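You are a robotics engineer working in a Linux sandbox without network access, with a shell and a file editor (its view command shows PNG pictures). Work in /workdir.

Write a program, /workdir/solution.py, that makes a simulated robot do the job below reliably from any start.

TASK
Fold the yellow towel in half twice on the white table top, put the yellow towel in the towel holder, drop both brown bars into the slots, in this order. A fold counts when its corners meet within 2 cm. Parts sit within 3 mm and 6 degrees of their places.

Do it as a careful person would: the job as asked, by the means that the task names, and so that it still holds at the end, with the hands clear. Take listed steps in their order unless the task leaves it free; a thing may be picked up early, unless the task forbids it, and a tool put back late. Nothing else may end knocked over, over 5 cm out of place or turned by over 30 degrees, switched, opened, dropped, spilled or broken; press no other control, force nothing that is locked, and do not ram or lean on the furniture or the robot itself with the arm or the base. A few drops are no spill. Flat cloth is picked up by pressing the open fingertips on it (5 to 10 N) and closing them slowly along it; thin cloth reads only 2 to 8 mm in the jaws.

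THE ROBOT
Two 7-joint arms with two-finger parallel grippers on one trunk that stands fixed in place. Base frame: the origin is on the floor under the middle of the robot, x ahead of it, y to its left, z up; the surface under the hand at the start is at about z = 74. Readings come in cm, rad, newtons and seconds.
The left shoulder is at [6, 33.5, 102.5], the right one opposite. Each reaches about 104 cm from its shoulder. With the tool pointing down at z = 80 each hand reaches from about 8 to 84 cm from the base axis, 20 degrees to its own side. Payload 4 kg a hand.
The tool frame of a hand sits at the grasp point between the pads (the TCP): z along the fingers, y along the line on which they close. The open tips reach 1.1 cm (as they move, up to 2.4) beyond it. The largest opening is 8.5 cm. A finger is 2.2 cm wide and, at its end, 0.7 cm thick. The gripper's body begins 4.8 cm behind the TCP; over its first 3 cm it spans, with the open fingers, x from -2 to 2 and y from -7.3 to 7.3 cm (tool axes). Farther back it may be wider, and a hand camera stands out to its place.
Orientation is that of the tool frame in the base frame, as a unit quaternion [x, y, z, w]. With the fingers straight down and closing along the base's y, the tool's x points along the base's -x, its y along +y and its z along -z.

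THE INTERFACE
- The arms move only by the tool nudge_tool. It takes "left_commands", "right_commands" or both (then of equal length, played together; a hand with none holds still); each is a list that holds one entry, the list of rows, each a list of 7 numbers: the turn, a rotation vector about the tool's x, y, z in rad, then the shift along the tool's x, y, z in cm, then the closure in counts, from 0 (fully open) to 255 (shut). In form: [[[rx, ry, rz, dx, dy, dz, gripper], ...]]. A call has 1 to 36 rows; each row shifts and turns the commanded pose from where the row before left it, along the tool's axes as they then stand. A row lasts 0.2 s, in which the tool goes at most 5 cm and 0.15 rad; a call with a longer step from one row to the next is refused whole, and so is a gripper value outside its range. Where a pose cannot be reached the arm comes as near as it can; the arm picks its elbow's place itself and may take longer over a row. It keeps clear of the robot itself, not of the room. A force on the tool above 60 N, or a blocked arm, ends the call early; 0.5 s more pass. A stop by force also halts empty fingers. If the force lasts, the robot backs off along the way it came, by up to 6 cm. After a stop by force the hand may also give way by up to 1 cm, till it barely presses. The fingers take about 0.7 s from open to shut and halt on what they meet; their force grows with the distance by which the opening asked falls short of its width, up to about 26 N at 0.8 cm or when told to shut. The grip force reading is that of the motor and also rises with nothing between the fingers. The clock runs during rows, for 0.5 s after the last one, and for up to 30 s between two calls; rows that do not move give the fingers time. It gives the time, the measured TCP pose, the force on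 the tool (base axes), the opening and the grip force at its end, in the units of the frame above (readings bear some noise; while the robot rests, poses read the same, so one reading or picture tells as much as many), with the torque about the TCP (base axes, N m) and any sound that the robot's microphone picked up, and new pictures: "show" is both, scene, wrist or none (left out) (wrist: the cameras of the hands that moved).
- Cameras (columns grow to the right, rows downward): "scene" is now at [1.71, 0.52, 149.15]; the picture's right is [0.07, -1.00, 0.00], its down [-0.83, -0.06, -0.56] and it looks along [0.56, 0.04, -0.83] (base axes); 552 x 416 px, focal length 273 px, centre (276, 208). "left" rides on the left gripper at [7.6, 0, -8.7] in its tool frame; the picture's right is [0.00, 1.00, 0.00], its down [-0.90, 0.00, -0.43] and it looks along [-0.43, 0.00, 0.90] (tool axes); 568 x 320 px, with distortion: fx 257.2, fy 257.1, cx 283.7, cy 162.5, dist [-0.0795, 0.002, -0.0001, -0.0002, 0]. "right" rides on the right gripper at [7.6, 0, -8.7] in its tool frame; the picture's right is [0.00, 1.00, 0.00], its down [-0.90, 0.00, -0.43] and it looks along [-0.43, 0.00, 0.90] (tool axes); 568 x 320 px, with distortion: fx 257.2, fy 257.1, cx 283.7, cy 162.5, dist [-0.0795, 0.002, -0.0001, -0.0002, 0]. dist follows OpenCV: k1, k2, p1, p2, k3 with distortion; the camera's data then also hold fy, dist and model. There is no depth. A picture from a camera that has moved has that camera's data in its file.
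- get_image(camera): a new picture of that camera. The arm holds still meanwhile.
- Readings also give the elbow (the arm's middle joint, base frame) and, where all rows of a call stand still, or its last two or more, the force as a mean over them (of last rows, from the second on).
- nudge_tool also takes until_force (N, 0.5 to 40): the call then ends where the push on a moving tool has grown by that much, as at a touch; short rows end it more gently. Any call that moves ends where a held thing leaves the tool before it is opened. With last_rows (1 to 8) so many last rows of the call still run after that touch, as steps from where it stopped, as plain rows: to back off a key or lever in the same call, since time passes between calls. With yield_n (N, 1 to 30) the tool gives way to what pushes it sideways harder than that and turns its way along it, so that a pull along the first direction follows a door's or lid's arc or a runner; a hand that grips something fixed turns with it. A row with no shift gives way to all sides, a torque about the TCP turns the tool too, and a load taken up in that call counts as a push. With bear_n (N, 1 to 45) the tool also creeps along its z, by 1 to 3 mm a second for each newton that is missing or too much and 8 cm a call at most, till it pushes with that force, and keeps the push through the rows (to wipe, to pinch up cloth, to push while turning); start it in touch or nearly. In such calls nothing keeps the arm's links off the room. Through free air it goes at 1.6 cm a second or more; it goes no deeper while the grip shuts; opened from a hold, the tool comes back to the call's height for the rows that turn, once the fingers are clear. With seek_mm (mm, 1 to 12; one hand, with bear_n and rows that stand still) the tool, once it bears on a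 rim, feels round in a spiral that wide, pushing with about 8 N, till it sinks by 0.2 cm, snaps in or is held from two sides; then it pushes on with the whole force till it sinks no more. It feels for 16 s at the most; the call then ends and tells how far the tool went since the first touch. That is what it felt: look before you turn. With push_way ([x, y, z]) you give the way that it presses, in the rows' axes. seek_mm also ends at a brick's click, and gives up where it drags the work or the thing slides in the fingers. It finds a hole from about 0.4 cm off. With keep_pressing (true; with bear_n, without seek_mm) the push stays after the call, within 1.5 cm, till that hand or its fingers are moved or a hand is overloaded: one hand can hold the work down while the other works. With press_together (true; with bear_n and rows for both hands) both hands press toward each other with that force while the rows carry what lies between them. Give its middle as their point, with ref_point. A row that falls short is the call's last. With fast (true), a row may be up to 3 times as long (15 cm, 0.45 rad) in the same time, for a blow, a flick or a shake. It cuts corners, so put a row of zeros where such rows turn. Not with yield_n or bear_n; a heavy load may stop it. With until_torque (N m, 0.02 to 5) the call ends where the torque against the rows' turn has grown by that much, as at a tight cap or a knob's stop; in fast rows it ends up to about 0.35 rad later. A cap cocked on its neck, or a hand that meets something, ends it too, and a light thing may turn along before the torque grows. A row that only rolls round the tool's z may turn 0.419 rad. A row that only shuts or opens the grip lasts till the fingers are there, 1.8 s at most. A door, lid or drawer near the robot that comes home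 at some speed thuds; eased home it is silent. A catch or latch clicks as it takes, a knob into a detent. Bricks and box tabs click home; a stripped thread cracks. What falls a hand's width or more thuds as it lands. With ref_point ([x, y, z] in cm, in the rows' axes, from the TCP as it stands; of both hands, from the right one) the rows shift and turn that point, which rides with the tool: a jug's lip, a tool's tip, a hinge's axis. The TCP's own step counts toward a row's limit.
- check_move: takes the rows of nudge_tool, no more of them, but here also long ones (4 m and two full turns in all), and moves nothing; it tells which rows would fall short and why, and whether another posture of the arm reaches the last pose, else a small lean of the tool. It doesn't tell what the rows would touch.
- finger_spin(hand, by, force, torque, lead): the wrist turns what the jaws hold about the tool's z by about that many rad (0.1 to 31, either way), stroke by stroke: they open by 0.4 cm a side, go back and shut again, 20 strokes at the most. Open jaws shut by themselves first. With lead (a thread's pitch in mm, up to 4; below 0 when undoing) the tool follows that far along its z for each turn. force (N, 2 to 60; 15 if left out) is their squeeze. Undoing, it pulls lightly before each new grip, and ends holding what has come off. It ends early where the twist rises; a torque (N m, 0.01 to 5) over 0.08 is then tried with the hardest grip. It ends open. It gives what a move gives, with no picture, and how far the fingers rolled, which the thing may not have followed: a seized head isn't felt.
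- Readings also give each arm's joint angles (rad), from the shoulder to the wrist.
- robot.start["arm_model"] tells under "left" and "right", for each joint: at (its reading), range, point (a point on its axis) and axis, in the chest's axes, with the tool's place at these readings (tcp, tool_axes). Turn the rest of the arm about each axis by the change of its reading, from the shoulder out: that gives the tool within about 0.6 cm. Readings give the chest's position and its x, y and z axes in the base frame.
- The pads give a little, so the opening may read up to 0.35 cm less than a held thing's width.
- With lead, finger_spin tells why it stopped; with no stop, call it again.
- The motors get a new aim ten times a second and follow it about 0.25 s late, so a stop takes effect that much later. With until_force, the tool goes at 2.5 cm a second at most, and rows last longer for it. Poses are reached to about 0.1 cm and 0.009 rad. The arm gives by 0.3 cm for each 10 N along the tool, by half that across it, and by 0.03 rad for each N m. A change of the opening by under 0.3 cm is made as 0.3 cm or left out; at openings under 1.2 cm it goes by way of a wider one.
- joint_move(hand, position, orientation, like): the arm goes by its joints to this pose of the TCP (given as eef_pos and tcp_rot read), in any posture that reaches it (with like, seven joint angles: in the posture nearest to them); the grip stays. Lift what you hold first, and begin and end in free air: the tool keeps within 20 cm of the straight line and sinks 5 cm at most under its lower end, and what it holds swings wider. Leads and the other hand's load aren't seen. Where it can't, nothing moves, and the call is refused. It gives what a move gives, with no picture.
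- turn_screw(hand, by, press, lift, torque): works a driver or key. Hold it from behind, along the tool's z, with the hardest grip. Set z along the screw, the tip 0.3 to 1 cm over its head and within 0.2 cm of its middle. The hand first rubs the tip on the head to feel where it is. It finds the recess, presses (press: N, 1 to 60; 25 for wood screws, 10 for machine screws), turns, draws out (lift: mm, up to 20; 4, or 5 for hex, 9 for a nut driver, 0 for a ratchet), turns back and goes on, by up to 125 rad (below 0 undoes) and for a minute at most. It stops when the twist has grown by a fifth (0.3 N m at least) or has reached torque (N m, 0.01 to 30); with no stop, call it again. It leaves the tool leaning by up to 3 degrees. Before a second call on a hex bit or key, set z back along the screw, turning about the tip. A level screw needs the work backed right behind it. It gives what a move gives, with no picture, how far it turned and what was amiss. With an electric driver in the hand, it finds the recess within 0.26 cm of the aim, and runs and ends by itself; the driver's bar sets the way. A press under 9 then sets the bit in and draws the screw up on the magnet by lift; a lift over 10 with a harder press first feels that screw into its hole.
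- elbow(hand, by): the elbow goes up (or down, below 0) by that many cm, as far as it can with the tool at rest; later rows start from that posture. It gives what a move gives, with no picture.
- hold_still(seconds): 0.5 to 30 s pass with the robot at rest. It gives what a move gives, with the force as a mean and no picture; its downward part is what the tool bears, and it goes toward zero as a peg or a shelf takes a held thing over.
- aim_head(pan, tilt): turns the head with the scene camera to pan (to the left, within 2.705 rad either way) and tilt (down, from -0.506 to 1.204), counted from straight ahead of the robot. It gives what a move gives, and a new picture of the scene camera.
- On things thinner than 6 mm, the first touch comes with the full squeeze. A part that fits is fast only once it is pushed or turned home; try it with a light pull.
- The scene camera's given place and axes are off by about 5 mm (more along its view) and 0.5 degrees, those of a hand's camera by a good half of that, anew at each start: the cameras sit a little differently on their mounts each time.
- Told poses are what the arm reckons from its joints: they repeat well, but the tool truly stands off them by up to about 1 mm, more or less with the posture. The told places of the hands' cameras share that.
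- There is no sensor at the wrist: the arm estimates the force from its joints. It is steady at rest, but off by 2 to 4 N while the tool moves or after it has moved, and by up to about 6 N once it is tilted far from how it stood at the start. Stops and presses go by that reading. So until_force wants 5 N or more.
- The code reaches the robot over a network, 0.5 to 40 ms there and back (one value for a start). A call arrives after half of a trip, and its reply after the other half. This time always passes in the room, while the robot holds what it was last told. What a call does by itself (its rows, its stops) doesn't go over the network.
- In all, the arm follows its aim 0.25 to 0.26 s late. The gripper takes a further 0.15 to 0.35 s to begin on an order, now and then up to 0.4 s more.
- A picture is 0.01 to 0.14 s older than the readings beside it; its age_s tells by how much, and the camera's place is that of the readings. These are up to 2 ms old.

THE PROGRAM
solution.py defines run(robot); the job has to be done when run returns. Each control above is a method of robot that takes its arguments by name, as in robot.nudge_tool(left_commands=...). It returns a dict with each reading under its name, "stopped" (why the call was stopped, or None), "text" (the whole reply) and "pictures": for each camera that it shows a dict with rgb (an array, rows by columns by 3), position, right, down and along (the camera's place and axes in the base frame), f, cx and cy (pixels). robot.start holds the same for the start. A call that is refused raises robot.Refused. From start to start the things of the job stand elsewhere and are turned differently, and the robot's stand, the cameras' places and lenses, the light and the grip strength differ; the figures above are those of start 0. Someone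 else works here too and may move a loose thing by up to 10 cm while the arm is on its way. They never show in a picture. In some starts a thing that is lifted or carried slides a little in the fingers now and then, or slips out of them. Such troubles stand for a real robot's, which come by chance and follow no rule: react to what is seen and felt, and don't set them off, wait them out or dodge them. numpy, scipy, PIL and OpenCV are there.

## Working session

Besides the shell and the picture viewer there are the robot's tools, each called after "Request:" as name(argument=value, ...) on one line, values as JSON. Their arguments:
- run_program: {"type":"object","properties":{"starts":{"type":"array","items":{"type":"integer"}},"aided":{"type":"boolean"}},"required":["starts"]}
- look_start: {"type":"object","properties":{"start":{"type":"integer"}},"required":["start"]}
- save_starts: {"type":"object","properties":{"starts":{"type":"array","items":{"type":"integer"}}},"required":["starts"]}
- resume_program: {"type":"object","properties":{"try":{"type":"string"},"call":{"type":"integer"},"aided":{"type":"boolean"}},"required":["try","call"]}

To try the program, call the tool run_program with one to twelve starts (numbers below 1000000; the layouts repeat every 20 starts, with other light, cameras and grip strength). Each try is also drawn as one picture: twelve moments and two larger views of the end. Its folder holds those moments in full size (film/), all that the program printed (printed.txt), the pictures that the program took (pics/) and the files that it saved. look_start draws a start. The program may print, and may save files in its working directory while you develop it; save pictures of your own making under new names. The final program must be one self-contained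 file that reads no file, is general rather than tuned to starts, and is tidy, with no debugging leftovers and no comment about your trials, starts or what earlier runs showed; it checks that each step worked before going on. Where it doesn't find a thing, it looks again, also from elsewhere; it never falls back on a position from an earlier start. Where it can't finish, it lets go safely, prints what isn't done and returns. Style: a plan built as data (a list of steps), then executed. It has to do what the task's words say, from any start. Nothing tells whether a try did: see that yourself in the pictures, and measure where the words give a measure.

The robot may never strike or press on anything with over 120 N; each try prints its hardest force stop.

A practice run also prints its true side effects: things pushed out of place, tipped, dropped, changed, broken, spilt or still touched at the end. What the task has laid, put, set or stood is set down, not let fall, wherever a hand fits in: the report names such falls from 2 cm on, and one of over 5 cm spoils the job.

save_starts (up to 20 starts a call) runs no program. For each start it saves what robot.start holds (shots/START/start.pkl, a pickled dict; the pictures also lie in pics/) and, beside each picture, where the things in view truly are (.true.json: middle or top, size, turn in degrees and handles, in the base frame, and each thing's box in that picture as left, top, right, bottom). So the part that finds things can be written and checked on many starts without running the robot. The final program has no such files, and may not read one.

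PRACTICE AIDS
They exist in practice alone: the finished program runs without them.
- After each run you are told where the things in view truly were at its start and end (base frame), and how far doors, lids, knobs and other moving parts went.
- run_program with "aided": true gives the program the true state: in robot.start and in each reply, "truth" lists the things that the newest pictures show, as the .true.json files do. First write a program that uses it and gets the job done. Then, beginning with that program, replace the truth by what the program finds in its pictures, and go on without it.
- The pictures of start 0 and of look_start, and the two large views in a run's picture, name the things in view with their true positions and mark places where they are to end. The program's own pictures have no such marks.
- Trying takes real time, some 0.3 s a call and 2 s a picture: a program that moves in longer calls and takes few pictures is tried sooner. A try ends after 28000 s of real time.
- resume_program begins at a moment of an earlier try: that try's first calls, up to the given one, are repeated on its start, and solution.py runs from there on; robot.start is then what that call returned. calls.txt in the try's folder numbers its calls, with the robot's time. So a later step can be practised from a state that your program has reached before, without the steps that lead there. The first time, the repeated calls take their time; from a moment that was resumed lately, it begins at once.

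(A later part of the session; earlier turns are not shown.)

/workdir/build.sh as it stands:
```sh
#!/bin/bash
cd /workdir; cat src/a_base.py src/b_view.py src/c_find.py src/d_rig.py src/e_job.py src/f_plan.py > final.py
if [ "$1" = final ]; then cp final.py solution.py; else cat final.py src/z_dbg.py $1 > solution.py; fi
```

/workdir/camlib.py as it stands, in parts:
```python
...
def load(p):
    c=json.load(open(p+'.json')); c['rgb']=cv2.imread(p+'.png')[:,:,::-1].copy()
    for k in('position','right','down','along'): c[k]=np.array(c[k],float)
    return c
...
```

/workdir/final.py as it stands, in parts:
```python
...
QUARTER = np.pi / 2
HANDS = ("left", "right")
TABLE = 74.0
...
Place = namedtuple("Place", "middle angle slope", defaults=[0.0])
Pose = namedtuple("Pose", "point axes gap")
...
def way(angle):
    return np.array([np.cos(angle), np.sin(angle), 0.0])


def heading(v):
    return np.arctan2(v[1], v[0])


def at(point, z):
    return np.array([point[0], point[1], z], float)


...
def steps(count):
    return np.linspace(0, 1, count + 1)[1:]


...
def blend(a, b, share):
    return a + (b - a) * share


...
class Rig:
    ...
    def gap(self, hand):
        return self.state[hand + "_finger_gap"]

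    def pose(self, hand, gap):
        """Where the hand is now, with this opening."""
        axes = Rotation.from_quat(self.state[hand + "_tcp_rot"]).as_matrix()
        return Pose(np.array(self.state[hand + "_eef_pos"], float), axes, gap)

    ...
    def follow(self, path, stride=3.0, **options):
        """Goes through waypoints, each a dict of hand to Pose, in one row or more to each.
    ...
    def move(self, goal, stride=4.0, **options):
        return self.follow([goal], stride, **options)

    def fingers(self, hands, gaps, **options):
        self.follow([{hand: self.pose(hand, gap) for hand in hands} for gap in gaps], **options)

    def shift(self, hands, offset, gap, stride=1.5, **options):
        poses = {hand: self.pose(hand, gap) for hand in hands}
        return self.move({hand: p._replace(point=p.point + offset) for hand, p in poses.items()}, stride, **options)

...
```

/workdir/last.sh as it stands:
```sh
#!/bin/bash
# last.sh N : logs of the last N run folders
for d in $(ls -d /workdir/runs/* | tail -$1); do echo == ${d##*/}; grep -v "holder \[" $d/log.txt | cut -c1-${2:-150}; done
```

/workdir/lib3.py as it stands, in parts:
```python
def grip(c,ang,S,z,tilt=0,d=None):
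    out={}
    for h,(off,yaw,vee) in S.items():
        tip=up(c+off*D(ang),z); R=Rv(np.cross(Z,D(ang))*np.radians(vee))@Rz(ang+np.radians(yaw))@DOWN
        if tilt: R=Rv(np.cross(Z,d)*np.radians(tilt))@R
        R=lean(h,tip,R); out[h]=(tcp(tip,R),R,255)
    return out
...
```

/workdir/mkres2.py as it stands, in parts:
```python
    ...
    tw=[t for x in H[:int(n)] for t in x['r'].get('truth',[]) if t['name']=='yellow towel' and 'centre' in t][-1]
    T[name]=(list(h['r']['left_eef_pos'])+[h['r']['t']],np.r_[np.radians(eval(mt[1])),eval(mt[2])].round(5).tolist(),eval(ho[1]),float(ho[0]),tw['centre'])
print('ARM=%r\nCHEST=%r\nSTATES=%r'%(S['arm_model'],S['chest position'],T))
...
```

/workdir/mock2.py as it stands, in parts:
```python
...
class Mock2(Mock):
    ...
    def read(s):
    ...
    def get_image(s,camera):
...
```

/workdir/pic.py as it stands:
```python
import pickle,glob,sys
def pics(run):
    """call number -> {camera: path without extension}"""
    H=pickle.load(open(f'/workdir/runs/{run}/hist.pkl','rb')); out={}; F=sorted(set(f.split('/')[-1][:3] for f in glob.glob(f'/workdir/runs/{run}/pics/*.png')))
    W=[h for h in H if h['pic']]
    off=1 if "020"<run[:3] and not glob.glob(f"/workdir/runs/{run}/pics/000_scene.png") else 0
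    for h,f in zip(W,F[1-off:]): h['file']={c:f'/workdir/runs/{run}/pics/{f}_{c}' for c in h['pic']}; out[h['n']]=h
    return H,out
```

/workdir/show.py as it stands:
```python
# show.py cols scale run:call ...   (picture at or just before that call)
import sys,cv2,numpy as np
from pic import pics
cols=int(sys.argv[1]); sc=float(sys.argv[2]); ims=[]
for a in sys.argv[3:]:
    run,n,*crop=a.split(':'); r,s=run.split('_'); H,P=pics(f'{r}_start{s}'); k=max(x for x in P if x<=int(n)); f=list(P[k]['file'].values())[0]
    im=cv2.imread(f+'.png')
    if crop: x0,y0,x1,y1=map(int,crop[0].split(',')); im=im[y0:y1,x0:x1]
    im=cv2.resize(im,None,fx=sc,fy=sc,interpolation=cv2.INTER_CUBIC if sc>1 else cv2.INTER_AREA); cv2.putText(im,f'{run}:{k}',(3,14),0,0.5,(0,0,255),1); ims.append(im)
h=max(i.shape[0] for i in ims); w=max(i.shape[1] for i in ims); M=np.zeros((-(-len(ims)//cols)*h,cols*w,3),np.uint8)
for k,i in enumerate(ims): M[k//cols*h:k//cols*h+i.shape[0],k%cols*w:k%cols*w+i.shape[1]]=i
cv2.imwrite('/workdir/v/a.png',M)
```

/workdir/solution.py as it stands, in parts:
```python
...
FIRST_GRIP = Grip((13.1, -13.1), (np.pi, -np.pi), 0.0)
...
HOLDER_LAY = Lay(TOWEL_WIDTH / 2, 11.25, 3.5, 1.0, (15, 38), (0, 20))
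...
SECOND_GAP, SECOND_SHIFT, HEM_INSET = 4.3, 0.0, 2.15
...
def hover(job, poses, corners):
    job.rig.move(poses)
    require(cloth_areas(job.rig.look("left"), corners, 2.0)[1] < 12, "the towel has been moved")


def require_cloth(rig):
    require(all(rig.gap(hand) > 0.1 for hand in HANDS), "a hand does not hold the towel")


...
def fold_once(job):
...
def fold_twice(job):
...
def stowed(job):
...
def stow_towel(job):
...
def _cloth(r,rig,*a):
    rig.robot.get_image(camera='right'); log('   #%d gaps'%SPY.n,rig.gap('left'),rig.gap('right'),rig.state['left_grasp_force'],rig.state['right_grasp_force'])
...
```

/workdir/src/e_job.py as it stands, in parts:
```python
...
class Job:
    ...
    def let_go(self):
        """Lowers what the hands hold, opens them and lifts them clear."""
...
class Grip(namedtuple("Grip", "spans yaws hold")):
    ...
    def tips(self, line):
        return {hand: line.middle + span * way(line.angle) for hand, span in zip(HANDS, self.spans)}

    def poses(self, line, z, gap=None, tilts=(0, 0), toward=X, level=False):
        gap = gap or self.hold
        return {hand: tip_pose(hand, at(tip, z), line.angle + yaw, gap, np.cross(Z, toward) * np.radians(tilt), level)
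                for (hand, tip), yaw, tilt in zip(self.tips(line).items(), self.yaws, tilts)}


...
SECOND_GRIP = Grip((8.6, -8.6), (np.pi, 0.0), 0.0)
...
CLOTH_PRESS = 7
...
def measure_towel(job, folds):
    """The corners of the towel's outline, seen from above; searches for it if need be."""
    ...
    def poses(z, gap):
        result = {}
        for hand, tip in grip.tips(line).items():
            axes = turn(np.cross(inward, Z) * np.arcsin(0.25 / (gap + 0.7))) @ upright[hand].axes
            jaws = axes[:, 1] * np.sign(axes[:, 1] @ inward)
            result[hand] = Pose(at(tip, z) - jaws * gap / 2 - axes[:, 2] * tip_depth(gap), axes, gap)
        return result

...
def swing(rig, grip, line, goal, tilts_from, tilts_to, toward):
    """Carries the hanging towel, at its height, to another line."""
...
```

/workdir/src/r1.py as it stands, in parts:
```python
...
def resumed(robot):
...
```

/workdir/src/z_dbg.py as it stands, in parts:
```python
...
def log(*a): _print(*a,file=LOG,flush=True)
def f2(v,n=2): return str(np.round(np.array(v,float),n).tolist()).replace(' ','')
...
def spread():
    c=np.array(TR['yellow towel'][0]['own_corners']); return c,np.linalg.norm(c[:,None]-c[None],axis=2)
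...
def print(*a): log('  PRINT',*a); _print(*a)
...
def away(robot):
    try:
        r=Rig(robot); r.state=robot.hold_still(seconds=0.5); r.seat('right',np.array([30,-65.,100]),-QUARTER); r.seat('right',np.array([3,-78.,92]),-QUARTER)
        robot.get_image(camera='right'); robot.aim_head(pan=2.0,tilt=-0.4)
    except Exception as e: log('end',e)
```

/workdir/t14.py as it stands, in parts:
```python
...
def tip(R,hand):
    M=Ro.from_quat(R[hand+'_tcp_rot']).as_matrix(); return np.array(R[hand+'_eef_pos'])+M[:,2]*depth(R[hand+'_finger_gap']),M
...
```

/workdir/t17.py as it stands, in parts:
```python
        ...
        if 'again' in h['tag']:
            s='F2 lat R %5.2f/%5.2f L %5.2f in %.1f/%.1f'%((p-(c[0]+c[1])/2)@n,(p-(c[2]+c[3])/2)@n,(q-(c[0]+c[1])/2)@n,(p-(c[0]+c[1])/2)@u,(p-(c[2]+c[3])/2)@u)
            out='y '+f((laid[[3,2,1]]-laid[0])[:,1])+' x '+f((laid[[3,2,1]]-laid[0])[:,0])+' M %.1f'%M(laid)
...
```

```bash
cd /workdir && for r in 013 014 015 020 021 022 023 024 025 026 027 028 029; do python3 t17.py $r 2>/dev/null; done | awk '/_start/{n=$1} /F2/{print n,$0}' | sed 's/_start/_/; s/  */ /g; s/F2 lat R//; s/ L [-0-9. ]* in/ in/; s/x \[[^]]*\]//' | awk '{for(i=1;i<=NF;i++) if($i ~ /^g[0-9]/){split($i,a,"/"); print a[2],$0}}' | sort -n | cut -d' ' -f2-
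```

```text
020_3  0.67/ 0.78 in 2.0/1.3 g0.36/0.04 take [0.5 0.4 0.3 -0.1] y [0.3 -29.1 -29.1]  M 29.4
020_10  -0.30/-0.55 in 1.7/1.1 g0.40/0.24 take [1.9 1.6 1.4 1.9] y [-0.4 -0.5 -2.3]  M 2.4
029_24  -0.25/ 0.14 in 2.2/1.4 g0.27/0.24 take [1.7 1.7 0.6 0.4] y [1.3 -3.8 -0.1]  M 21.4
029_30  -0.01/-0.26 in 2.2/1.8 g0.28/0.24 take [1.7 1.8 1.5 1.2] y [0.5 -26.3 -26.5]  M 27.0
020_2  0.08/ 0.19 in 1.9/-0.9 g0.45/0.29 take [1.5 1.8 1.0 1.0] y [4.4 -0.6 -0.6]  M 15.1
020_5  -0.63/ 1.58 in 2.0/-0.4 g0.44/0.29 take [1.9 2.1 1.8 1.6] y [3.9 0.5 -5.5]  M 15.6
015_3  0.05/ 0.09 in 2.7/1.7 g0.36/0.32 take [14.2 13.3 13.9 14.5] y [0.0 -0.4 -2.5]  M 2.6
020_19  0.25/ 0.35 in 2.1/1.3 g0.32/0.32 take [1.5 1.9 1.9 1.4] y [0.1 -1.0 -3.0]  M 3.3
025_19  0.20/ 0.30 in 2.3/1.5 g0.32/0.32 take [1.6 1.8 1.8 1.4] y [-0.1 -0.6 -2.9]  M 2.9
027_19  0.14/ 0.25 in 2.3/1.5 g0.32/0.32 take [1.6 1.7 1.7 1.4] y [0.0 -0.1 -1.7]  M 1.7
029_29  -0.15/ 0.20 in 2.2/1.4 g0.28/0.33 take [1.6 2.0 2.1 1.3] y [0.1 -2.9 -4.6]  M 4.7
015_18  0.10/-0.25 in 2.8/2.4 g0.84/0.36 take [13.3 12.4 12.1 13.3] y [1.4 -1.7 -2.7]  M 4.5
020_7  -0.14/-0.34 in 2.0/1.4 g0.35/0.39 take [1.6 1.6 1.5 1.6] y [-0.1 -0.5 -1.0]  M 1.1
029_21  -0.00/-0.15 in 2.4/2.0 g0.37/0.39 take [1.5 1.9 1.8 1.3] y [-0.1 -0.4 -1.3]  M 1.4
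029_25  0.03/ 0.24 in 2.2/1.7 g0.39/0.39 take [1.5 2.0 2.0 1.3] y [0.1 -0.1 -2.4]  M 2.6
029_31  0.03/-0.07 in 2.0/1.6 g0.44/0.39 take [1.7 1.7 1.7 1.5] y [-0.1 -0.3 -0.9]  M 1.1
020_14  0.27/ 0.08 in 1.7/1.3 g0.48/0.40 take [1.5 2.0 1.9 1.5] y [-0.3 -0.6 -1.1]  M 1.2
029_26  0.04/-0.11 in 2.4/1.9 g0.43/0.41 take [1.6 1.7 1.6 1.5] y [-0.2 -0.3 -1.2]  M 1.3
029_27  0.11/ 0.00 in 2.1/1.4 g0.33/0.41 take [1.6 1.7 1.7 1.5] y [-0.1 -0.2 -0.8]  M 1.1
026_19  -0.12/-0.02 in 2.3/1.5 g0.32/0.44 take [1.5 1.8 1.7 1.4] y [-0.2 -0.5 -1.2]  M 1.3
029_20  0.26/ 0.06 in 2.5/1.9 g0.40/0.44 take [1.5 1.8 1.7 1.4] y [-0.2 -0.3 -0.8]  M 1.1
029_23  -0.02/-0.12 in 2.3/1.8 g0.32/0.44 take [1.6 1.7 1.7 1.5] y [-0.3 -0.4 -1.1]  M 1.3
029_28  0.00/ 0.05 in 2.2/1.6 g0.29/0.44 take [1.5 1.7 1.7 1.3] y [-0.1 -0.3 -0.6]  M 0.8
029_22  0.11/-0.04 in 2.1/1.7 g0.38/0.45 take [1.7 1.8 1.6 1.5] y [-0.3 -0.3 -1.1]  M 1.2
028_19  0.34/ 0.44 in 2.2/1.4 g0.44/0.47 take [2.3 0.8 0.8 2.3] y [-0.1 3.1 2.7]  M 3.9
020_15  0.72/ 0.06 in 1.6/1.6 g0.42/0.49 take [2.3 2.1 1.9 1.9] y [1.5 1.2 0.6]  M 1.8
015_2  0.55/-0.45 in 2.4/2.5 g0.35/0.83 take [13.1 14.0 9.7 12.0] y [7.8 -3.0 -0.5]  M 16.0
020_0  0.35/ 0.29 in 1.9/1.2 g0.40/0.84 take [0.7 1.7 1.7 0.6] y [1.3 2.0 -3.1]  M 17.4
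015_14  0.62/-0.59 in 2.3/2.3 g0.36/1.08 take [13.9 13.0 12.2 9.1] y [7.7 -0.8 0.5]  M 16.4
```

```bash
cd /workdir && grep -n "" runs/029_start24/calls.txt | sed -n 44,50p | cut -c1-100; python3 mkres2.py 029_24:47 029_30:47 029_29:47 029_25:47 029_20:47 > src/r1.py
cat > src/x6.py <<'EOF'
def corners_now(job):
    job.rig.robot.get_image(camera='right'); return np.array(TR['yellow towel'][0]['own_corners'])
def gap_poses(rig,grip,line,gap0):
    off={h:rig.pose(h,None).point-p.point for h,p in grip.poses(line,TABLE,gap0,level=True).items()}
    def f(gap,order,dz=0.): return {h:Pose(p.point+off[h]+Z*dz,p.axes,order) for h,p in grip.poses(line,TABLE,max(gap,0.4),level=True).items()}
    return f
def vpinch(job,grip,line,V):
    rig=job.rig; gap=V['gap']
    rig.move(grip.poses(line, TABLE + 1, gap, level=True), 2.0)
    rig.fingers(HANDS, [gap] * 8, bear_n=V['press'])
    if not V['ease']:
        rig.fingers(HANDS, [*blend(gap, 1.2, steps(5)), 0], bear_n=V['press'])
        eased_off = {hand: (pose := rig.pose(hand, 0))._replace(point=pose.point + Z * 0.1) for hand in HANDS}
        rig.follow([eased_off] * 5)
    else:
        rig.fingers(HANDS, [*blend(gap, V['at'], steps(5)), V['at']], bear_n=V['press'])
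        up={hand: (pose := rig.pose(hand, V['at']))._replace(point=pose.point + Z * V['ease']) for hand in HANDS}
        rig.follow([up]*2+[{h:p._replace(gap=g) for h,p in up.items()} for g in (1.2,1.2,0,0,0,0,0,0)])
def unpinch(job,gap):
    rig=job.rig
    rig.fingers(HANDS,[0]*5+[1.2,*blend(1.2,gap,steps(7)),gap,gap],bear_n=CLOTH_PRESS)
    rig.shift(HANDS,Z*3,gap)
def trial(job,V):
    V=dict(dict(gap=4.3,lat=0.,inset=2.15,press=7,ease=0,at=1.6,span=8.6),**V); rig=job.rig
    c=corners_now(job); nl,nr=c[0],c[1]; grip=SECOND_GRIP._replace(spans=(V['span'],-V['span']))
    angle=heading(nl-nr)-QUARTER; u,n=way(angle),way(angle+QUARTER)
    line=Place(at((nl+nr)/2,TABLE)+u*(V['inset']+V['span'])+n*V['lat'],angle)
    rig.move(grip.poses(line,TABLE+4,V['gap'],level=True))
    vpinch(job,grip,line,V); g=(rig.gap('left'),rig.gap('right'),rig.state['left_grasp_force'],rig.state['right_grasp_force'])
    e=corners_now(job); p=grip.tips(line)['right']; take=abs((c-p)@n)-abs((e-p)@n)
    unpinch(job,V['gap']); f=corners_now(job)
    return 'lat %.2f/%.2f in %.1f g %.2f/%.2f f %2.0f/%2.0f take %s back %s top %.1f'%(V['lat'],(p-(c[2]+c[3])/2)@n,(p-(c[2]+c[3])/2)@u,*g,f2(take,1),f2(abs((f-p)@n)-abs((c-p)@n),1),TR['yellow towel'][0]['top_z'])
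def run(robot):
    job,name=resumed(robot); TAG[0]='x'
    try:
        measure_towel(job,1)
        for V in VARS:
            log(SPY.n,','.join('%s=%s'%kv for kv in V.items() if kv[0]!='lat'),trial(job,V))
    except (Trouble,robot.Refused) as e: log('trouble',e); job.let_go()
    pickle.dump(HIST,open('hist.pkl','wb')); away(robot)
EOF
cat > src/var.py <<'EOF'
VARS=[dict(v,lat=l) for l in (-0.25,0.3,0.0) for v in (dict(ease=0.35),dict())]
EOF
./build.sh "src/r1.py src/var.py src/x6.py"
```

```text
44:44 87.5 s get_image
45:45 88.3 s joint_move
46:46 89.1 s joint_move
47:47 90.1 s hold_still
48:48 90.2 s get_image
49:49 92.3 s nudge_tool
50:50 93.3 s hold_still
```

Request:
resume_program(try="029_start24", call=47, aided=true)

```text
start 24: the program ran to its end; ended at 231 s after 70 calls; force stops 0; side effects: none; picture: runs/030_start24/film.png
truly, at the start (base frame, cm): yellow towel middle [45.0, -6.5, 74.1], its own corners [[59.6, 14.3, 74.1], [30.4, 14.3, 74.1], [30.4, -27.1, 74.1], [59.7, -27.4, 74.1]], 99% lying open; white table top top [58.5, -26.5, 74.0], turned 90.0 degrees; towel holder top [44.0, 30.5, 74.8], turned 90.0 degrees; holder bar middle [41.3, -28.9, 75.0], turned 180.0 degrees; holder bar middle [40.6, -39.2, 75.0], turned 151.0 degrees; towel holder middle [44.0, 30.5, 77.0], turned -90.0 degrees; teal mailer left inner wall middle [38.5, -48.8, 74.1], turned to 0.0 degrees (shut 90.0, open 0.0); teal mailer left wall top middle [38.5, -51.7, 74.1], turned to 0.0 degrees (shut 90.0, open 0.0); teal mailer left back ear middle [46.4, -55.4, 74.1], turned to 0.0 degrees (shut 90.0, open 0.0); teal mailer left outer wall middle [38.5, -54.7, 74.1], turned to -0.0 degrees (shut 90.0, open 0.0)
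truly, at the end (base frame, cm): yellow towel middle [49.9, 1.0, 74.3], its own corners [[39.4, 14.7, 74.2], [40.2, -13.5, 74.3], [40.8, -13.5, 74.1], [40.5, 15.9, 74.1]], 49% lying open; white table top top [58.5, -26.5, 74.0], turned 90.0 degrees; towel holder top [44.0, 30.5, 74.8], turned 90.0 degrees; holder bar middle [41.3, -28.9, 75.0], turned 180.0 degrees; holder bar middle [40.6, -39.2, 75.0], turned 151.0 degrees; teal mailer right front ear middle [30.6, -76.6, 74.1], turned to -0.0 degrees (shut 90.0, open 0.0); towel holder middle [44.0, 30.5, 77.0], turned -90.0 degrees; teal mailer front wall middle [30.5, -66.0, 74.1], turned to 0.0 degrees (shut 90.0, open 0.0); teal mailer right outer wall middle [38.5, -77.2, 74.1], turned to -0.0 degrees (shut 90.0, open 0.0); teal mailer right wall top middle [38.5, -80.2, 74.1], turned to 0.0 degrees (shut 90.0, open 0.0); teal mailer left front ear middle [30.6, -55.4, 74.1], turned to -0.0 degrees (shut 90.0, open 0.0); teal mailer right inner wall middle [38.5, -83.2, 74.1], turned to 0.0 degrees (shut 90.0, open 0.0); teal mailer middle [38.5, -66.0, 74.1], turned -90.0 degrees
truly, parts that move: teal mailer left inner wall turns from 90 (shut) to 0 (open) degrees: 0 at the start, 0 to 0 on the way, 0 at the end; teal mailer left wall top turns from 90 (shut) to 0 (open) degrees: 0 at the start, 0 to 0 on the way, 0 at the end; teal mailer left back ear turns from 90 (shut) to 0 (open) degrees: 0 at the start, 0 to 0 on the way, 0 at the end; teal mailer left outer wall turns from 90 (shut) to 0 (open) degrees: -0 at the start, -0 to -0 on the way, -0 at the end; teal mailer left front ear turns from 90 (shut) to 0 (open) degrees: -0 at the start, -0 to -0 on the way, -0 at the end; teal mailer front wall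 turns from 90 (shut) to 0 (open) degrees: 0 at the start, 0 to 0 on the way, 0 at the end; teal mailer back wall turns from 90 (shut) to 0 (open) degrees: -0 at the start, -0 to -0 on the way, -0 at the end; teal mailer left lid wing turns from 90 (shut) to 0 (open) degrees: 0 at the start, 0 to 0 on the way, 0 at the end
```

```bash
cd /workdir; ./last.sh 1 170
```

```text
== 030_start24
029_24
 #4 towel sides [20.5,29.7,20.7,29.4] mid-err [0.0,-0.2] own [[0.4,-0.6,-0.2],[1.1,-30.2,-0.2],[0.0,-30.0,-0.2]] F1 0.7 1.1 M 30.2 top 75.5
4 ease=0.35 lat -0.25/0.15 in 1.4 g 0.24/0.24 f 11/14 take [1.7,1.7,0.7,0.4] back [-1.1,-0.8,-0.2,0.2] top 75.9
14  lat -0.25/-0.20 in 0.9 g 0.27/0.81 f  6/20 take [1.2,1.2,1.5,1.2] back [0.3,0.2,-0.4,0.2] top 75.9
24 ease=0.35 lat 0.30/0.09 in 1.2 g 0.27/0.27 f  7/39 take [0.9,1.5,1.6,1.2] back [0.6,-0.3,-0.4,0.3] top 75.9
34  lat 0.30/0.20 in 1.5 g 0.35/0.27 f 11/39 take [1.0,1.7,1.6,1.2] back [0.8,-0.3,-0.3,0.5] top 75.6
44 ease=0.35 lat 0.00/0.01 in 1.5 g 0.32/0.32 f  5/14 take [1.5,1.5,1.5,1.4] back [-0.0,-0.0,-0.1,-0.0] top 75.9
54  lat 0.00/-0.02 in 1.6 g 0.35/0.35 f  7/11 take [2.9,1.5,1.5,1.6] back [-1.3,-0.0,-0.0,-0.0] top 75.7
```

```bash
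cd /workdir && python3 show.py 3 0.9 029_24:24 029_24:32 029_24:34 029_29:24 029_29:32 029_29:34 029_20:24 029_20:32 029_20:34; grep -h "hang\|gaps" runs/029_start{24,25,29,20,21}/log.txt | cut -c1-120 | head -30
```

```text
   #32 gaps 0.27 0.27 9.3 5.2
   #34 hang [[-0.7,-1.0,0.0],[-30.2,-1.1,0.7],[-29.8,-0.9,0.5]] gaps 0.27 0.27 8.5 4.8
   #56 gaps 0.27 0.24 9.0 11.9
   #58 hang [[15.9,8.5,-4.1],[8.1,-6.9,-4.1],[0.1,-2.4,0.0]] gaps 0.27 0.24 8.4 12.1
   #32 gaps 0.33 0.33 2.1 3.3
   #34 hang [[0.0,-0.3,0.0],[-29.3,0.1,0.6],[-28.5,2.5,1.0]] gaps 0.33 0.33 2.5 2.1
   #56 gaps 0.39 0.39 20.5 3.9
   #58 hang [[0.5,-2.2,-0.6],[1.0,-2.8,-0.6],[0.1,-3.3,0.1]] gaps 0.39 0.39 21.0 3.4
   #80 gaps 0.69 0.87 9.8 20.6
   #82 hang [[0.7,-1.2,-1.2],[1.0,-1.5,-1.1],[0.2,-1.9,0.4]] gaps 0.63 0.81 9.1 19.9
   #107 STOP stopped in row 6 (right hand): the force on the tool changed by as much as was asked; the commanded pose no
   #323 STOP stopped in row 16 (left hand): the force on the tool changed by as much as was asked; the commanded pose no
   #392 STOP stopped in row 8 (left hand): the force on the tool changed by as much as was asked; the commanded pose now
   #32 gaps 0.28 0.28 10.0 6.5
   #34 hang [[-0.6,-1.1,0.0],[-30.1,-0.9,1.0],[-29.4,1.7,0.8]] gaps 0.28 0.28 10.1 6.5
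   #56 gaps 0.28 0.33 9.4 12.0
   #58 hang [[0.2,-0.2,-0.5],[0.6,-1.5,-0.5],[-0.1,-2.8,0.4]] gaps 0.28 0.33 9.2 11.4
   #80 gaps 0.53 0.53 22.6 6.9
   #82 hang [[0.6,-0.2,-1.0],[1.0,-1.6,-0.7],[0.7,-1.9,-0.5]] gaps 0.35 0.45 38.3 4.1
   #286 STOP stopped in row 12 (left hand): the force on the tool changed by as much as was asked; the commanded pose no
   #624 STOP stopped in row 12 (left hand): the force on the tool changed by as much as was asked; the commanded pose no
   #32 gaps 0.44 0.29 6.0 5.4
   #34 hang [[-0.3,-0.8,0.1],[-29.7,-0.6,0.4],[-29.9,-0.4,0.3]] gaps 0.29 0.29 3.0 5.7
   #56 gaps 0.4 0.44 21.3 22.3
   #58 hang [[0.5,-0.4,0.0],[0.5,-1.4,-0.1],[0.1,-1.6,0.0]] gaps 0.4 0.44 21.1 21.8
   #80 gaps 0.84 1.12 20.8 21.4
   #82 hang [[0.6,-0.7,-0.3],[0.7,-0.8,-1.4],[0.4,-1.0,-1.6]] gaps 0.36 1.08 21.1 21.9
   #36 gaps 0.28 0.28 5.2 4.7
   #38 hang [[-0.2,-0.4,0.0],[-29.5,-1.5,0.3],[-29.8,-1.2,0.2]] gaps 0.28 0.28 5.1 4.2
   #60 gaps 0.37 0.39 12.4 42.1
```

View /workdir/v/a.png

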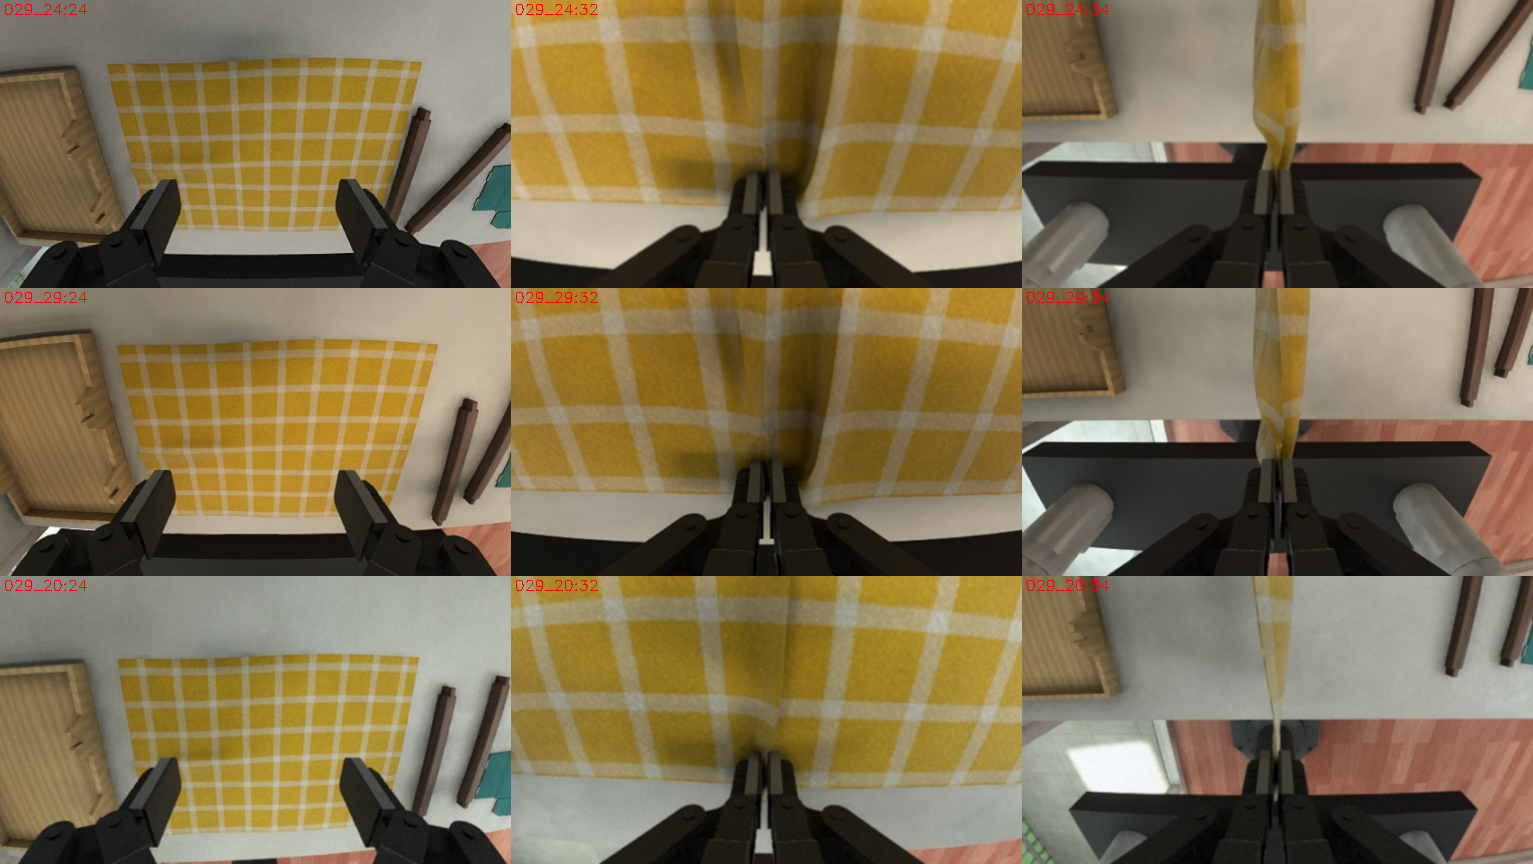

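```bash
cd /workdir && cat > src/x7.py <<'EOF'
D=dict(press=7,n=5,pre=0.,pull=0.,ease=0.1,at=0,first=0,gap=None,lat=None,inset=2.15)
V={}
def pinch(job, grip, line, corners, gap):
    rig=job.rig; W=dict(D,**V.get(1 if grip.yaws[1] else 2,{})); gap=W['gap'] or gap
    hover(job, grip.poses(line, TABLE + 10, gap, level=True), corners)
    rig.move(grip.poses(line, TABLE + 1, gap, level=True), 2.0)
    rig.fingers(HANDS, [gap] * 8, bear_n=W['press'])
    u=way(line.angle); sg=dict(left=1,right=-1); P={h:rig.pose(h,gap) for h in HANDS}
    def row(out,g,dz=0): return {h:Pose(p.point+u*sg[h]*out/2+Z*dz,p.axes,g) for h,p in P.items()}
    rows=[row(W['pre']*s,gap) for s in steps(4)] if W['pre'] else []
    end=W['at'] or 1.2
    rows+=[row(W['pre']+W['pull']*s,blend(gap,end,s)) for s in steps(W['n'])]+[row(W['pre']+W['pull'],end if W['at'] else 0)]
    rig.follow(rows,bear_n=W['press'])
    P={h:rig.pose(h,gap) for h in HANDS}
    rig.follow([row(0,g,W['ease']) for g in ([end,end,1.2,1.2] if W['at'] else [])+[0]*6])
    require_cloth(rig); _cloth(0,rig); GROW[0]=(W['pre']+W['pull'])/2
GROW=[0]
_fold=fold
def fold(job, grip, line, lay, goal, toward):
    _fold(job,grip._replace(spans=(grip.spans[0]+GROW[0],grip.spans[1]-GROW[0])),line,lay,goal,toward)
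def run(robot):
    global SECOND_SHIFT,HEM_INSET,SPINE_INSET,SPINE_REACH,HOLDER_LAY,FIRST_GRIP
    job,name=resumed(robot); V.update(VAR); log('VAR',VAR)
    SPINE_INSET,SPINE_REACH=7.6,8.5; HOLDER_LAY=HOLDER_LAY._replace(hang=7.5,release=7.6,drag=2.6)
    W=V.get(2,{}); SECOND_SHIFT=W.get('lat') or 0; HEM_INSET=W.get('inset',2.15)
    try:
        if 1 in V: TAG[0]='fold'; fold_once(job)
        if 2 in V: TAG[0]='fold again'; fold_twice(job)
        if 3 in V: TAG[0]='put'; stow_towel(job); stowed(job)
        else: measure_towel(job,max(V))
    except (Trouble,robot.Refused) as e: log('trouble',e); job.let_go()
    pickle.dump(HIST,open('hist.pkl','wb')); away(robot)
EOF
cat > var.sh <<'EOF'
#!/bin/bash
cd /workdir; echo "VAR={$1}" > src/var.py; ./build.sh "src/r1.py src/var.py src/x7.py"; python3 -c "import ast;ast.parse(open('solution.py').read())"; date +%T
EOF
cat > res.sh <<'EOF'
#!/bin/bash
cd /workdir; for d in $(ls -d runs/* | tail -$1); do r=${d##*/}; echo "$r $(sed -n 2p $d/log.txt) $(grep -h 'trouble\|STOP' $d/log.txt | cut -c1-80) top $(grep -o 'top 7[0-9.]*' $d/log.txt | cut -c5- | tr '\n' ' ')"; python3 t17.py ${r%%_*} | tail -n +2; done; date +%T
EOF
chmod +x res.sh; sed -n 21,25p runs/029_start24/calls.txt | cut -c1-60; python3 mkres2.py 029_24:23 029_25:23 029_29:23 029_24:47 029_30:47 029_29:47 029_25:47 029_20:47 > src/r1.py; grep -c . src/r1.py; grep -o "'029_[0-9]*'" src/r1.py
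```

```text
21 32.2 s joint_move
22 37.2 s joint_move
23 38.2 s hold_still
24 38.2 s get_image
25 40.4 s nudge_tool
10
'029_24'
'029_25'
'029_29'
'029_30'
'029_20'
```

```bash
cd /workdir && sed -i "s/    T\[name\]=/    T[a]=/" mkres2.py && python3 mkres2.py 029_24:23 029_25:23 029_29:23 029_24:47 029_30:47 029_29:47 029_25:47 029_20:47 > src/r1.py && ./var.sh "1:dict(pre=0.8,pull=0.4,n=10),2:dict(n=10)"
```

```text
20:29:18
```

Request:
resume_program(try="029_start24", call=23, aided=true)

```text
start 24: the program ran to its end; ended at 155 s after 49 calls; force stops 0; side effects: none; picture: runs/031_start24/film.png
truly, at the start (base frame, cm): yellow towel middle [45.0, -6.5, 74.1], its own corners [[59.6, 14.3, 74.1], [30.4, 14.3, 74.1], [30.4, -27.1, 74.1], [59.7, -27.4, 74.1]], 99% lying open; white table top top [58.5, -26.5, 74.0], turned 90.0 degrees; towel holder top [44.0, 30.5, 74.8], turned 90.0 degrees; holder bar middle [41.3, -28.9, 75.0], turned 180.0 degrees; holder bar middle [40.6, -39.2, 75.0], turned 151.0 degrees; towel holder middle [44.0, 30.5, 77.0], turned -90.0 degrees; teal mailer left inner wall middle [38.5, -48.8, 74.1], turned to 0.0 degrees (shut 90.0, open 0.0); teal mailer left wall top middle [38.5, -51.7, 74.1], turned to 0.0 degrees (shut 90.0, open 0.0); teal mailer left back ear middle [46.4, -55.4, 74.1], turned to 0.0 degrees (shut 90.0, open 0.0); teal mailer left outer wall middle [38.5, -54.7, 74.1], turned to -0.0 degrees (shut 90.0, open 0.0)
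truly, at the end (base frame, cm): yellow towel middle [49.1, 2.4, 74.4], its own corners [[39.1, 9.9, 74.4], [38.5, 7.4, 74.1], [39.5, 9.3, 74.1], [39.2, 10.0, 74.2]], 26% lying open; white table top top [58.5, -26.5, 74.0], turned 90.0 degrees; towel holder top [44.0, 30.5, 74.8], turned 90.0 degrees; holder bar middle [41.3, -28.9, 75.0], turned 180.0 degrees; holder bar middle [40.6, -39.2, 75.0], turned 151.0 degrees; teal mailer right front ear middle [30.6, -76.6, 74.1], turned to -0.0 degrees (shut 90.0, open 0.0); towel holder middle [44.0, 30.5, 77.0], turned -90.0 degrees; teal mailer front wall middle [30.5, -66.0, 74.1], turned to 0.0 degrees (shut 90.0, open 0.0); teal mailer right outer wall middle [38.5, -77.2, 74.1], turned to -0.0 degrees (shut 90.0, open 0.0); teal mailer right wall top middle [38.5, -80.2, 74.1], turned to 0.0 degrees (shut 90.0, open 0.0); teal mailer right inner wall middle [38.5, -83.2, 74.1], turned to 0.0 degrees (shut 90.0, open 0.0); teal mailer middle [38.5, -66.0, 74.1], turned -90.0 degrees
truly, parts that move: teal mailer left inner wall turns from 90 (shut) to 0 (open) degrees: 0 at the start, 0 to 0 on the way, 0 at the end; teal mailer left wall top turns from 90 (shut) to 0 (open) degrees: 0 at the start, 0 to 0 on the way, 0 at the end; teal mailer left back ear turns from 90 (shut) to 0 (open) degrees: 0 at the start, 0 to 0 on the way, 0 at the end; teal mailer left outer wall turns from 90 (shut) to 0 (open) degrees: -0 at the start, -0 to -0 on the way, -0 at the end; teal mailer left front ear turns from 90 (shut) to 0 (open) degrees: -0 at the start, -0 to -0 on the way, -0 at the end; teal mailer front wall turns from 90 (shut) to 0 (open) degrees: 0 at the start, 0 to 0 on the way, 0 at the end; teal mailer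 back wall turns from 90 (shut) to 0 (open) degrees: -0 at the start, -0 to -0 on the way, -0 at the end; teal mailer left lid wing turns from 90 (shut) to 0 (open) degrees: 0 at the start, 0 to 0 on the way, 0 at the end
```

Request:
resume_program(try="029_start29", call=23, aided=true)

```text
start 29: the program ran to its end; ended at 148 s after 49 calls; force stops 0; side effects: none; picture: runs/032_start29/film.png
truly, at the start (base frame, cm): yellow towel middle [43.0, -4.9, 74.1], its own corners [[57.6, 16.0, 74.1], [28.3, 15.8, 74.1], [28.4, -25.6, 74.1], [57.7, -25.7, 74.1]], 99% lying open; white table top top [58.5, -26.5, 74.0], turned 90.0 degrees; towel holder top [44.0, 30.5, 74.8], turned 90.0 degrees; holder bar middle [38.5, -34.3, 75.0], turned -172.0 degrees; holder bar middle [43.5, -41.4, 75.0], turned -4.0 degrees; towel holder middle [44.0, 30.5, 77.0], turned -90.0 degrees
truly, at the end (base frame, cm): yellow towel middle [49.1, 2.8, 74.3], its own corners [[39.2, 10.3, 74.5], [39.0, 8.7, 74.1], [39.8, 10.6, 74.1], [39.3, 10.6, 74.3]], 26% lying open; white table top top [58.5, -26.5, 74.0], turned 90.0 degrees; towel holder top [44.0, 30.5, 74.8], turned 90.0 degrees; holder bar middle [38.5, -34.3, 75.0], turned -172.0 degrees; holder bar middle [43.5, -41.4, 75.0], turned -4.0 degrees; teal mailer right front ear middle [30.6, -76.6, 74.1], turned to -0.0 degrees (shut 90.0, open 0.0); towel holder middle [44.0, 30.5, 77.0], turned -90.0 degrees; teal mailer front wall middle [30.5, -66.0, 74.1], turned to 0.0 degrees (shut 90.0, open 0.0); teal mailer right outer wall middle [38.5, -77.2, 74.1], turned to -0.0 degrees (shut 90.0, open 0.0); teal mailer right wall top middle [38.5, -80.2, 74.1], turned to 0.0 degrees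 (shut 90.0, open 0.0); teal mailer right inner wall middle [38.5, -83.2, 74.1], turned to 0.0 degrees (shut 90.0, open 0.0); teal mailer middle [38.5, -66.0, 74.1], turned -90.0 degrees
truly, parts that move: teal mailer left outer wall turns from 90 (shut) to 0 (open) degrees: -0 at the start, -0 to -0 on the way, -0 at the end; teal mailer left front ear turns from 90 (shut) to 0 (open) degrees: -0 at the start, -0 to -0 on the way, -0 at the end; teal mailer left wall top turns from 90 (shut) to 0 (open) degrees: 0 at the start, 0 to 0 on the way, 0 at the end; teal mailer left inner wall turns from 90 (shut) to 0 (open) degrees: 0 at the start, 0 to 0 on the way, 0 at the end; teal mailer front wall turns from 90 (shut) to 0 (open) degrees: 0 at the start, 0 to 0 on the way, 0 at the end; teal mailer left back ear turns from 90 (shut) to 0 (open) degrees: 0 at the start, 0 to 0 on the way, 0 at the end; teal mailer back wall turns from 90 (shut) to 0 (open) degrees: -0 at the start, -0 to -0 on the way, -0 at the end; teal mailer left lid wing turns from 90 (shut) to 0 (open) degrees: 0 at the start, 0 to 0 on the way, 0 at the end
```

```bash
cd /workdir && ./res.sh 2
```

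```text
031_start24 VAR {1: {'pre': 0.8, 'pull': 0.4, 'n': 10}, 2: {'n': 10}}  top 75.0 75.4 77.0 
    F1 lat R -0.06 L -0.06 in 1.5 1.6 g0.27/0.27 take [1.8 1.6 1.9 1.7] far [0.4 -0.3] near [1.2 0.1] skew 0.4
    F2 lat R -0.15/-0.04 L -0.15 in 2.4/1.6 g0.41/0.27 take [1.6 1.7 1.7 1.4] y [0.1 -0.6 -2.5] x [0.1 0.4 -0.6] M 2.7
032_start29 VAR {1: {'pre': 0.8, 'pull': 0.4, 'n': 10}, 2: {'n': 10}}  top 75.0 75.4 75.5 
    F1 lat R -0.14 L -0.30 in 1.6 1.5 g0.28/0.28 take [2.1 1.5 2.0 1.5] far [0.1 -0.4] near [0.9 -0.1] skew 0.3
    F2 lat R -0.09/ 0.17 L -0.09 in 2.4/1.9 g0.47/0.35 take [1.2 2.2 1.8 1.0] y [0.3 0.3 -1.6] x [0.1 0.6 -0.2] M 2.1
20:38:05
```

```bash
cd /workdir && python3 show.py 4 0.7 031_24:12 031_24:14 031_24:25 031_24:49 032_29:12 032_29:14 032_29:25 032_29:49 029_20:32 029_20:34 029_20:44 029_20:68; grep -h "hang\|gaps" runs/03[12]*/log.txt | cut -c1-120
```

```text
   #12 gaps 0.27 0.27 6.8 5.9
   #14 hang [[-0.4,-0.2,0.1],[-29.7,0.1,0.8],[-29.8,0.2,0.5]] gaps 0.27 0.27 7.0 6.0
   #32 gaps 0.41 0.27 7.4 39.1
   #34 hang [[0.3,-0.6,-0.6],[0.6,-0.9,-0.6],[-0.3,-2.2,0.2]] gaps 0.35 0.27 7.6 38.6
   #12 gaps 0.28 0.28 6.5 8.4
   #14 hang [[-0.6,-0.6,-0.1],[-29.9,-0.3,0.7],[-29.8,-0.2,0.4]] gaps 0.28 0.28 6.7 8.1
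   #32 gaps 0.47 0.35 7.3 5.6
   #34 hang [[0.2,-1.4,-0.8],[0.4,-1.7,-0.6],[0.1,-3.7,0.0]] gaps 0.45 0.35 7.0 5.5
```

View /workdir/v/a.png

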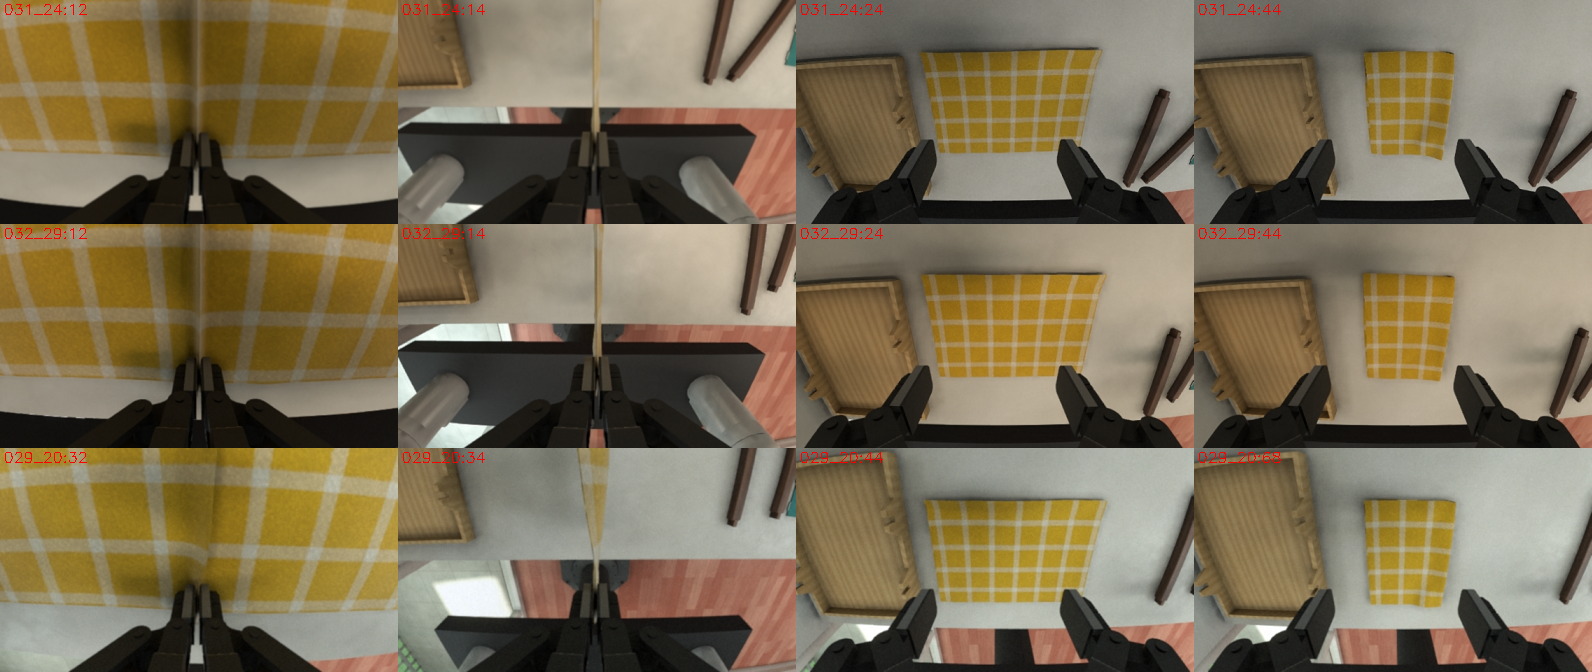

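```bash
cd /workdir && cat > t21.py <<'EOF'
import sys,pickle,glob,re,numpy as np
from t14 import tw,tip
from scipy.spatial.transform import Rotation as R
for run in sys.argv[1:]:
  for d in sorted(glob.glob(f'runs/{run}_start*'),key=lambda d:int(d.split('start')[1])):
    H=pickle.load(open(d+'/hist.pkl','rb')); L=open(d+'/log.txt').read()
    i=[k for k,h in enumerate(H) if h['kw'].get('bear_n')][1]
    j=[k for k in range(i,len(H)) if H[k]['name']=='nudge_tool' and H[k]['r']['left_finger_gap']>3][0]
    hang=re.search(r'hang (\S+)',L)[1]; own=re.findall(r'own (\S+)',L)[1]
    def T(k,h): return tip(H[k]['r'],h)[0]
    r=H[j-1]['r']
    print(d[5:],'pinch z L/R %.2f %.2f'%(T(i+1,'left')[2],T(i+1,'right')[2]),'span %.1f'%np.linalg.norm(T(i+1,'left')-T(i+1,'right')),'endL',T(j-1,'left').round(1),'R',T(j-1,'right').round(1),'hangz',[x[2] for x in eval(hang)],'c2-c1',(np.array(eval(own)[1])-eval(own)[2]).round(1)[:2], 'fz %.0f %.0f'%(H[i+1]['r']['left_force'][2],H[i+1]['r']['right_force'][2]))
EOF
python3 t21.py 029 031 032
```

```text
029_start20 pinch z L/R 74.27 74.19 span 26.4 endL [66.  18.4 74.8] R [66.1 -8.2 74.8] hangz [0.1, 0.4, 0.3] c2-c1 [0.5 0.4] fz 6 5
029_start21 pinch z L/R 74.20 74.20 span 26.1 endL [54.7 13.1 74.8] R [ 54.7 -13.   74.9] hangz [0.0, 0.3, 0.2] c2-c1 [0.5 0.4] fz 5 6
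029_start22 pinch z L/R 74.14 74.18 span 26.3 endL [54.5 18.3 74.8] R [54.4 -8.1 74.9] hangz [0.0, 0.5, 0.4] c2-c1 [0.6 0.4] fz 7 6
029_start23 pinch z L/R 74.23 74.18 span 26.4 endL [61.  23.3 74.7] R [61.1 -3.  75. ] hangz [0.1, 0.3, 0.2] c2-c1 [0.5 0.3] fz 6 7
029_start24 pinch z L/R 74.08 74.17 span 26.3 endL [58.7 13.4 74.9] R [ 58.4 -12.9  74.8] hangz [0.0, 0.7, 0.5] c2-c1 [ 1.1 -0.2] fz 6 4
029_start25 pinch z L/R 74.17 74.20 span 26.2 endL [58.7 23.3 74.9] R [58.6 -2.8 74.9] hangz [0.0, 0.6, 1.0] c2-c1 [0.7 0. ] fz 7 7
029_start26 pinch z L/R 74.17 74.15 span 26.3 endL [58.7 18.2 74.9] R [58.6 -8.  74.9] hangz [0.0, 0.4, 0.3] c2-c1 [0.6 0.4] fz 7 6
029_start27 pinch z L/R 74.29 74.21 span 26.5 endL [61.   8.4 75. ] R [ 61.  -18.1  74.9] hangz [0.0, 0.7, 0.7] c2-c1 [0.6 0.2] fz 7 7
029_start28 pinch z L/R 74.20 74.13 span 26.4 endL [58.6 13.3 74.8] R [ 58.5 -12.8  74.9] hangz [0.0, 0.5, 0.4] c2-c1 [0.8 0.2] fz 6 5
029_start29 pinch z L/R 74.20 74.19 span 26.3 endL [58.6 13.3 74.8] R [ 58.7 -13.   75. ] hangz [0.0, 1.0, 0.8] c2-c1 [ 1.2 -0.2] fz 6 5
029_start30 pinch z L/R 74.12 74.13 span 26.3 endL [58.6  8.4 74.8] R [ 58.7 -18.1  75. ] hangz [0.0, 0.3, 0.2] c2-c1 [0.5 0.5] fz 6 4
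029_start31 pinch z L/R 74.13 74.19 span 26.3 endL [61.  18.2 74.9] R [61.1 -7.8 75. ] hangz [0.0, 0.2, 0.1] c2-c1 [0.4 0.3] fz 5 6
031_start24 pinch z L/R 74.08 74.15 span 27.1 endL [58.6 13.9 74.8] R [ 58.6 -13.5  75. ] hangz [0.1, 0.8, 0.5] c2-c1 [1.2 0.1] fz 6 5
032_start29 pinch z L/R 74.19 74.20 span 27.2 endL [58.5 13.6 74.8] R [ 58.7 -13.7  75. ] hangz [-0.1, 0.7, 0.4] c2-c1 [ 0.9 -0.1] fz 6 4
```

```bash
cd /workdir && cat >> src/x7.py <<'EOF'
D.update(sweep=0,sz=1.2,rel=3.8,low=0.9,tl=None,rise=0.)
def lay_path(lay, goal, toward):
    high, low = 3.2, CUR['low']
    runs = np.cumsum([0, lay.lead, 1.05 * (lay.hang - 0.8 - high), lay.drag, high - low])
    heights = [lay.hang + 2.2, lay.hang - 0.8, high, high, low]
    start = goal + toward * (lay.hang - lay.length / 2 - runs[-1])
    return [(start + toward * run + Z * np.interp(run, runs, heights), run / runs[-1])
            for run in np.unique(np.r_[np.linspace(0, runs[-1], int(runs[-1] / 0.9)), runs].round(2))]
CUR={}
def lay_down(rig, grip, line, lay, goal, toward):
    k=1 if grip.yaws[1] else 2 if lay.hang>12 else 3; W=dict(D,**V.get(k,{})); CUR.update(W); rel=lay.release if k==3 else W['rel']
    path = lay_path(lay, goal, toward)
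    line = swing(rig, grip, line, Place(path[0][0], heading(toward) + QUARTER), lay.tilts_first, lay.tilts_first, toward)
    first, last = np.array(lay.tilts_first), np.array(W['tl'] or lay.tilts_last)
    lead_in = [(blend(line.middle, path[0][0], share), 0) for share in steps(4)]
    rig.follow([grip.poses(Place(point, line.angle), point[2], tilts=blend(first, last, share ** 2), toward=toward)
                for point, share in lead_in + path])
    def peek(w):
        rig.robot.get_image(camera='right'); c,d=spread(); log('   #%d'%SPY.n,w,f2(c[[3,2,1]]-c[0],1),'top',TR['yellow towel'][0]['top_z'])
    peek('end')
    rig.fingers(HANDS, [1.9, rel]); peek('open')
    if W['sweep']:
        end=path[-1][0]
        rig.follow([grip.poses(Place(end+toward*W['sweep']*s,line.angle),goal[2]+W['sz']+W['rise']*s,rel,tilts=last*(1-s),toward=toward) for s in steps(int(W['sweep']/0.5))]); peek('swept')
    rig.shift(HANDS, Z * 10, rel)
EOF
sed -i 's/python3 t17.py/grep -h " end \\| open \\| swept " $d\/log.txt; python3 t17.py/' res.sh
./var.sh "1:dict(pre=0.8,pull=0.4,n=10,sweep=5,sz=1.1),2:dict(n=10,sweep=5,sz=1.4)"
```

```text
20:39:48
```

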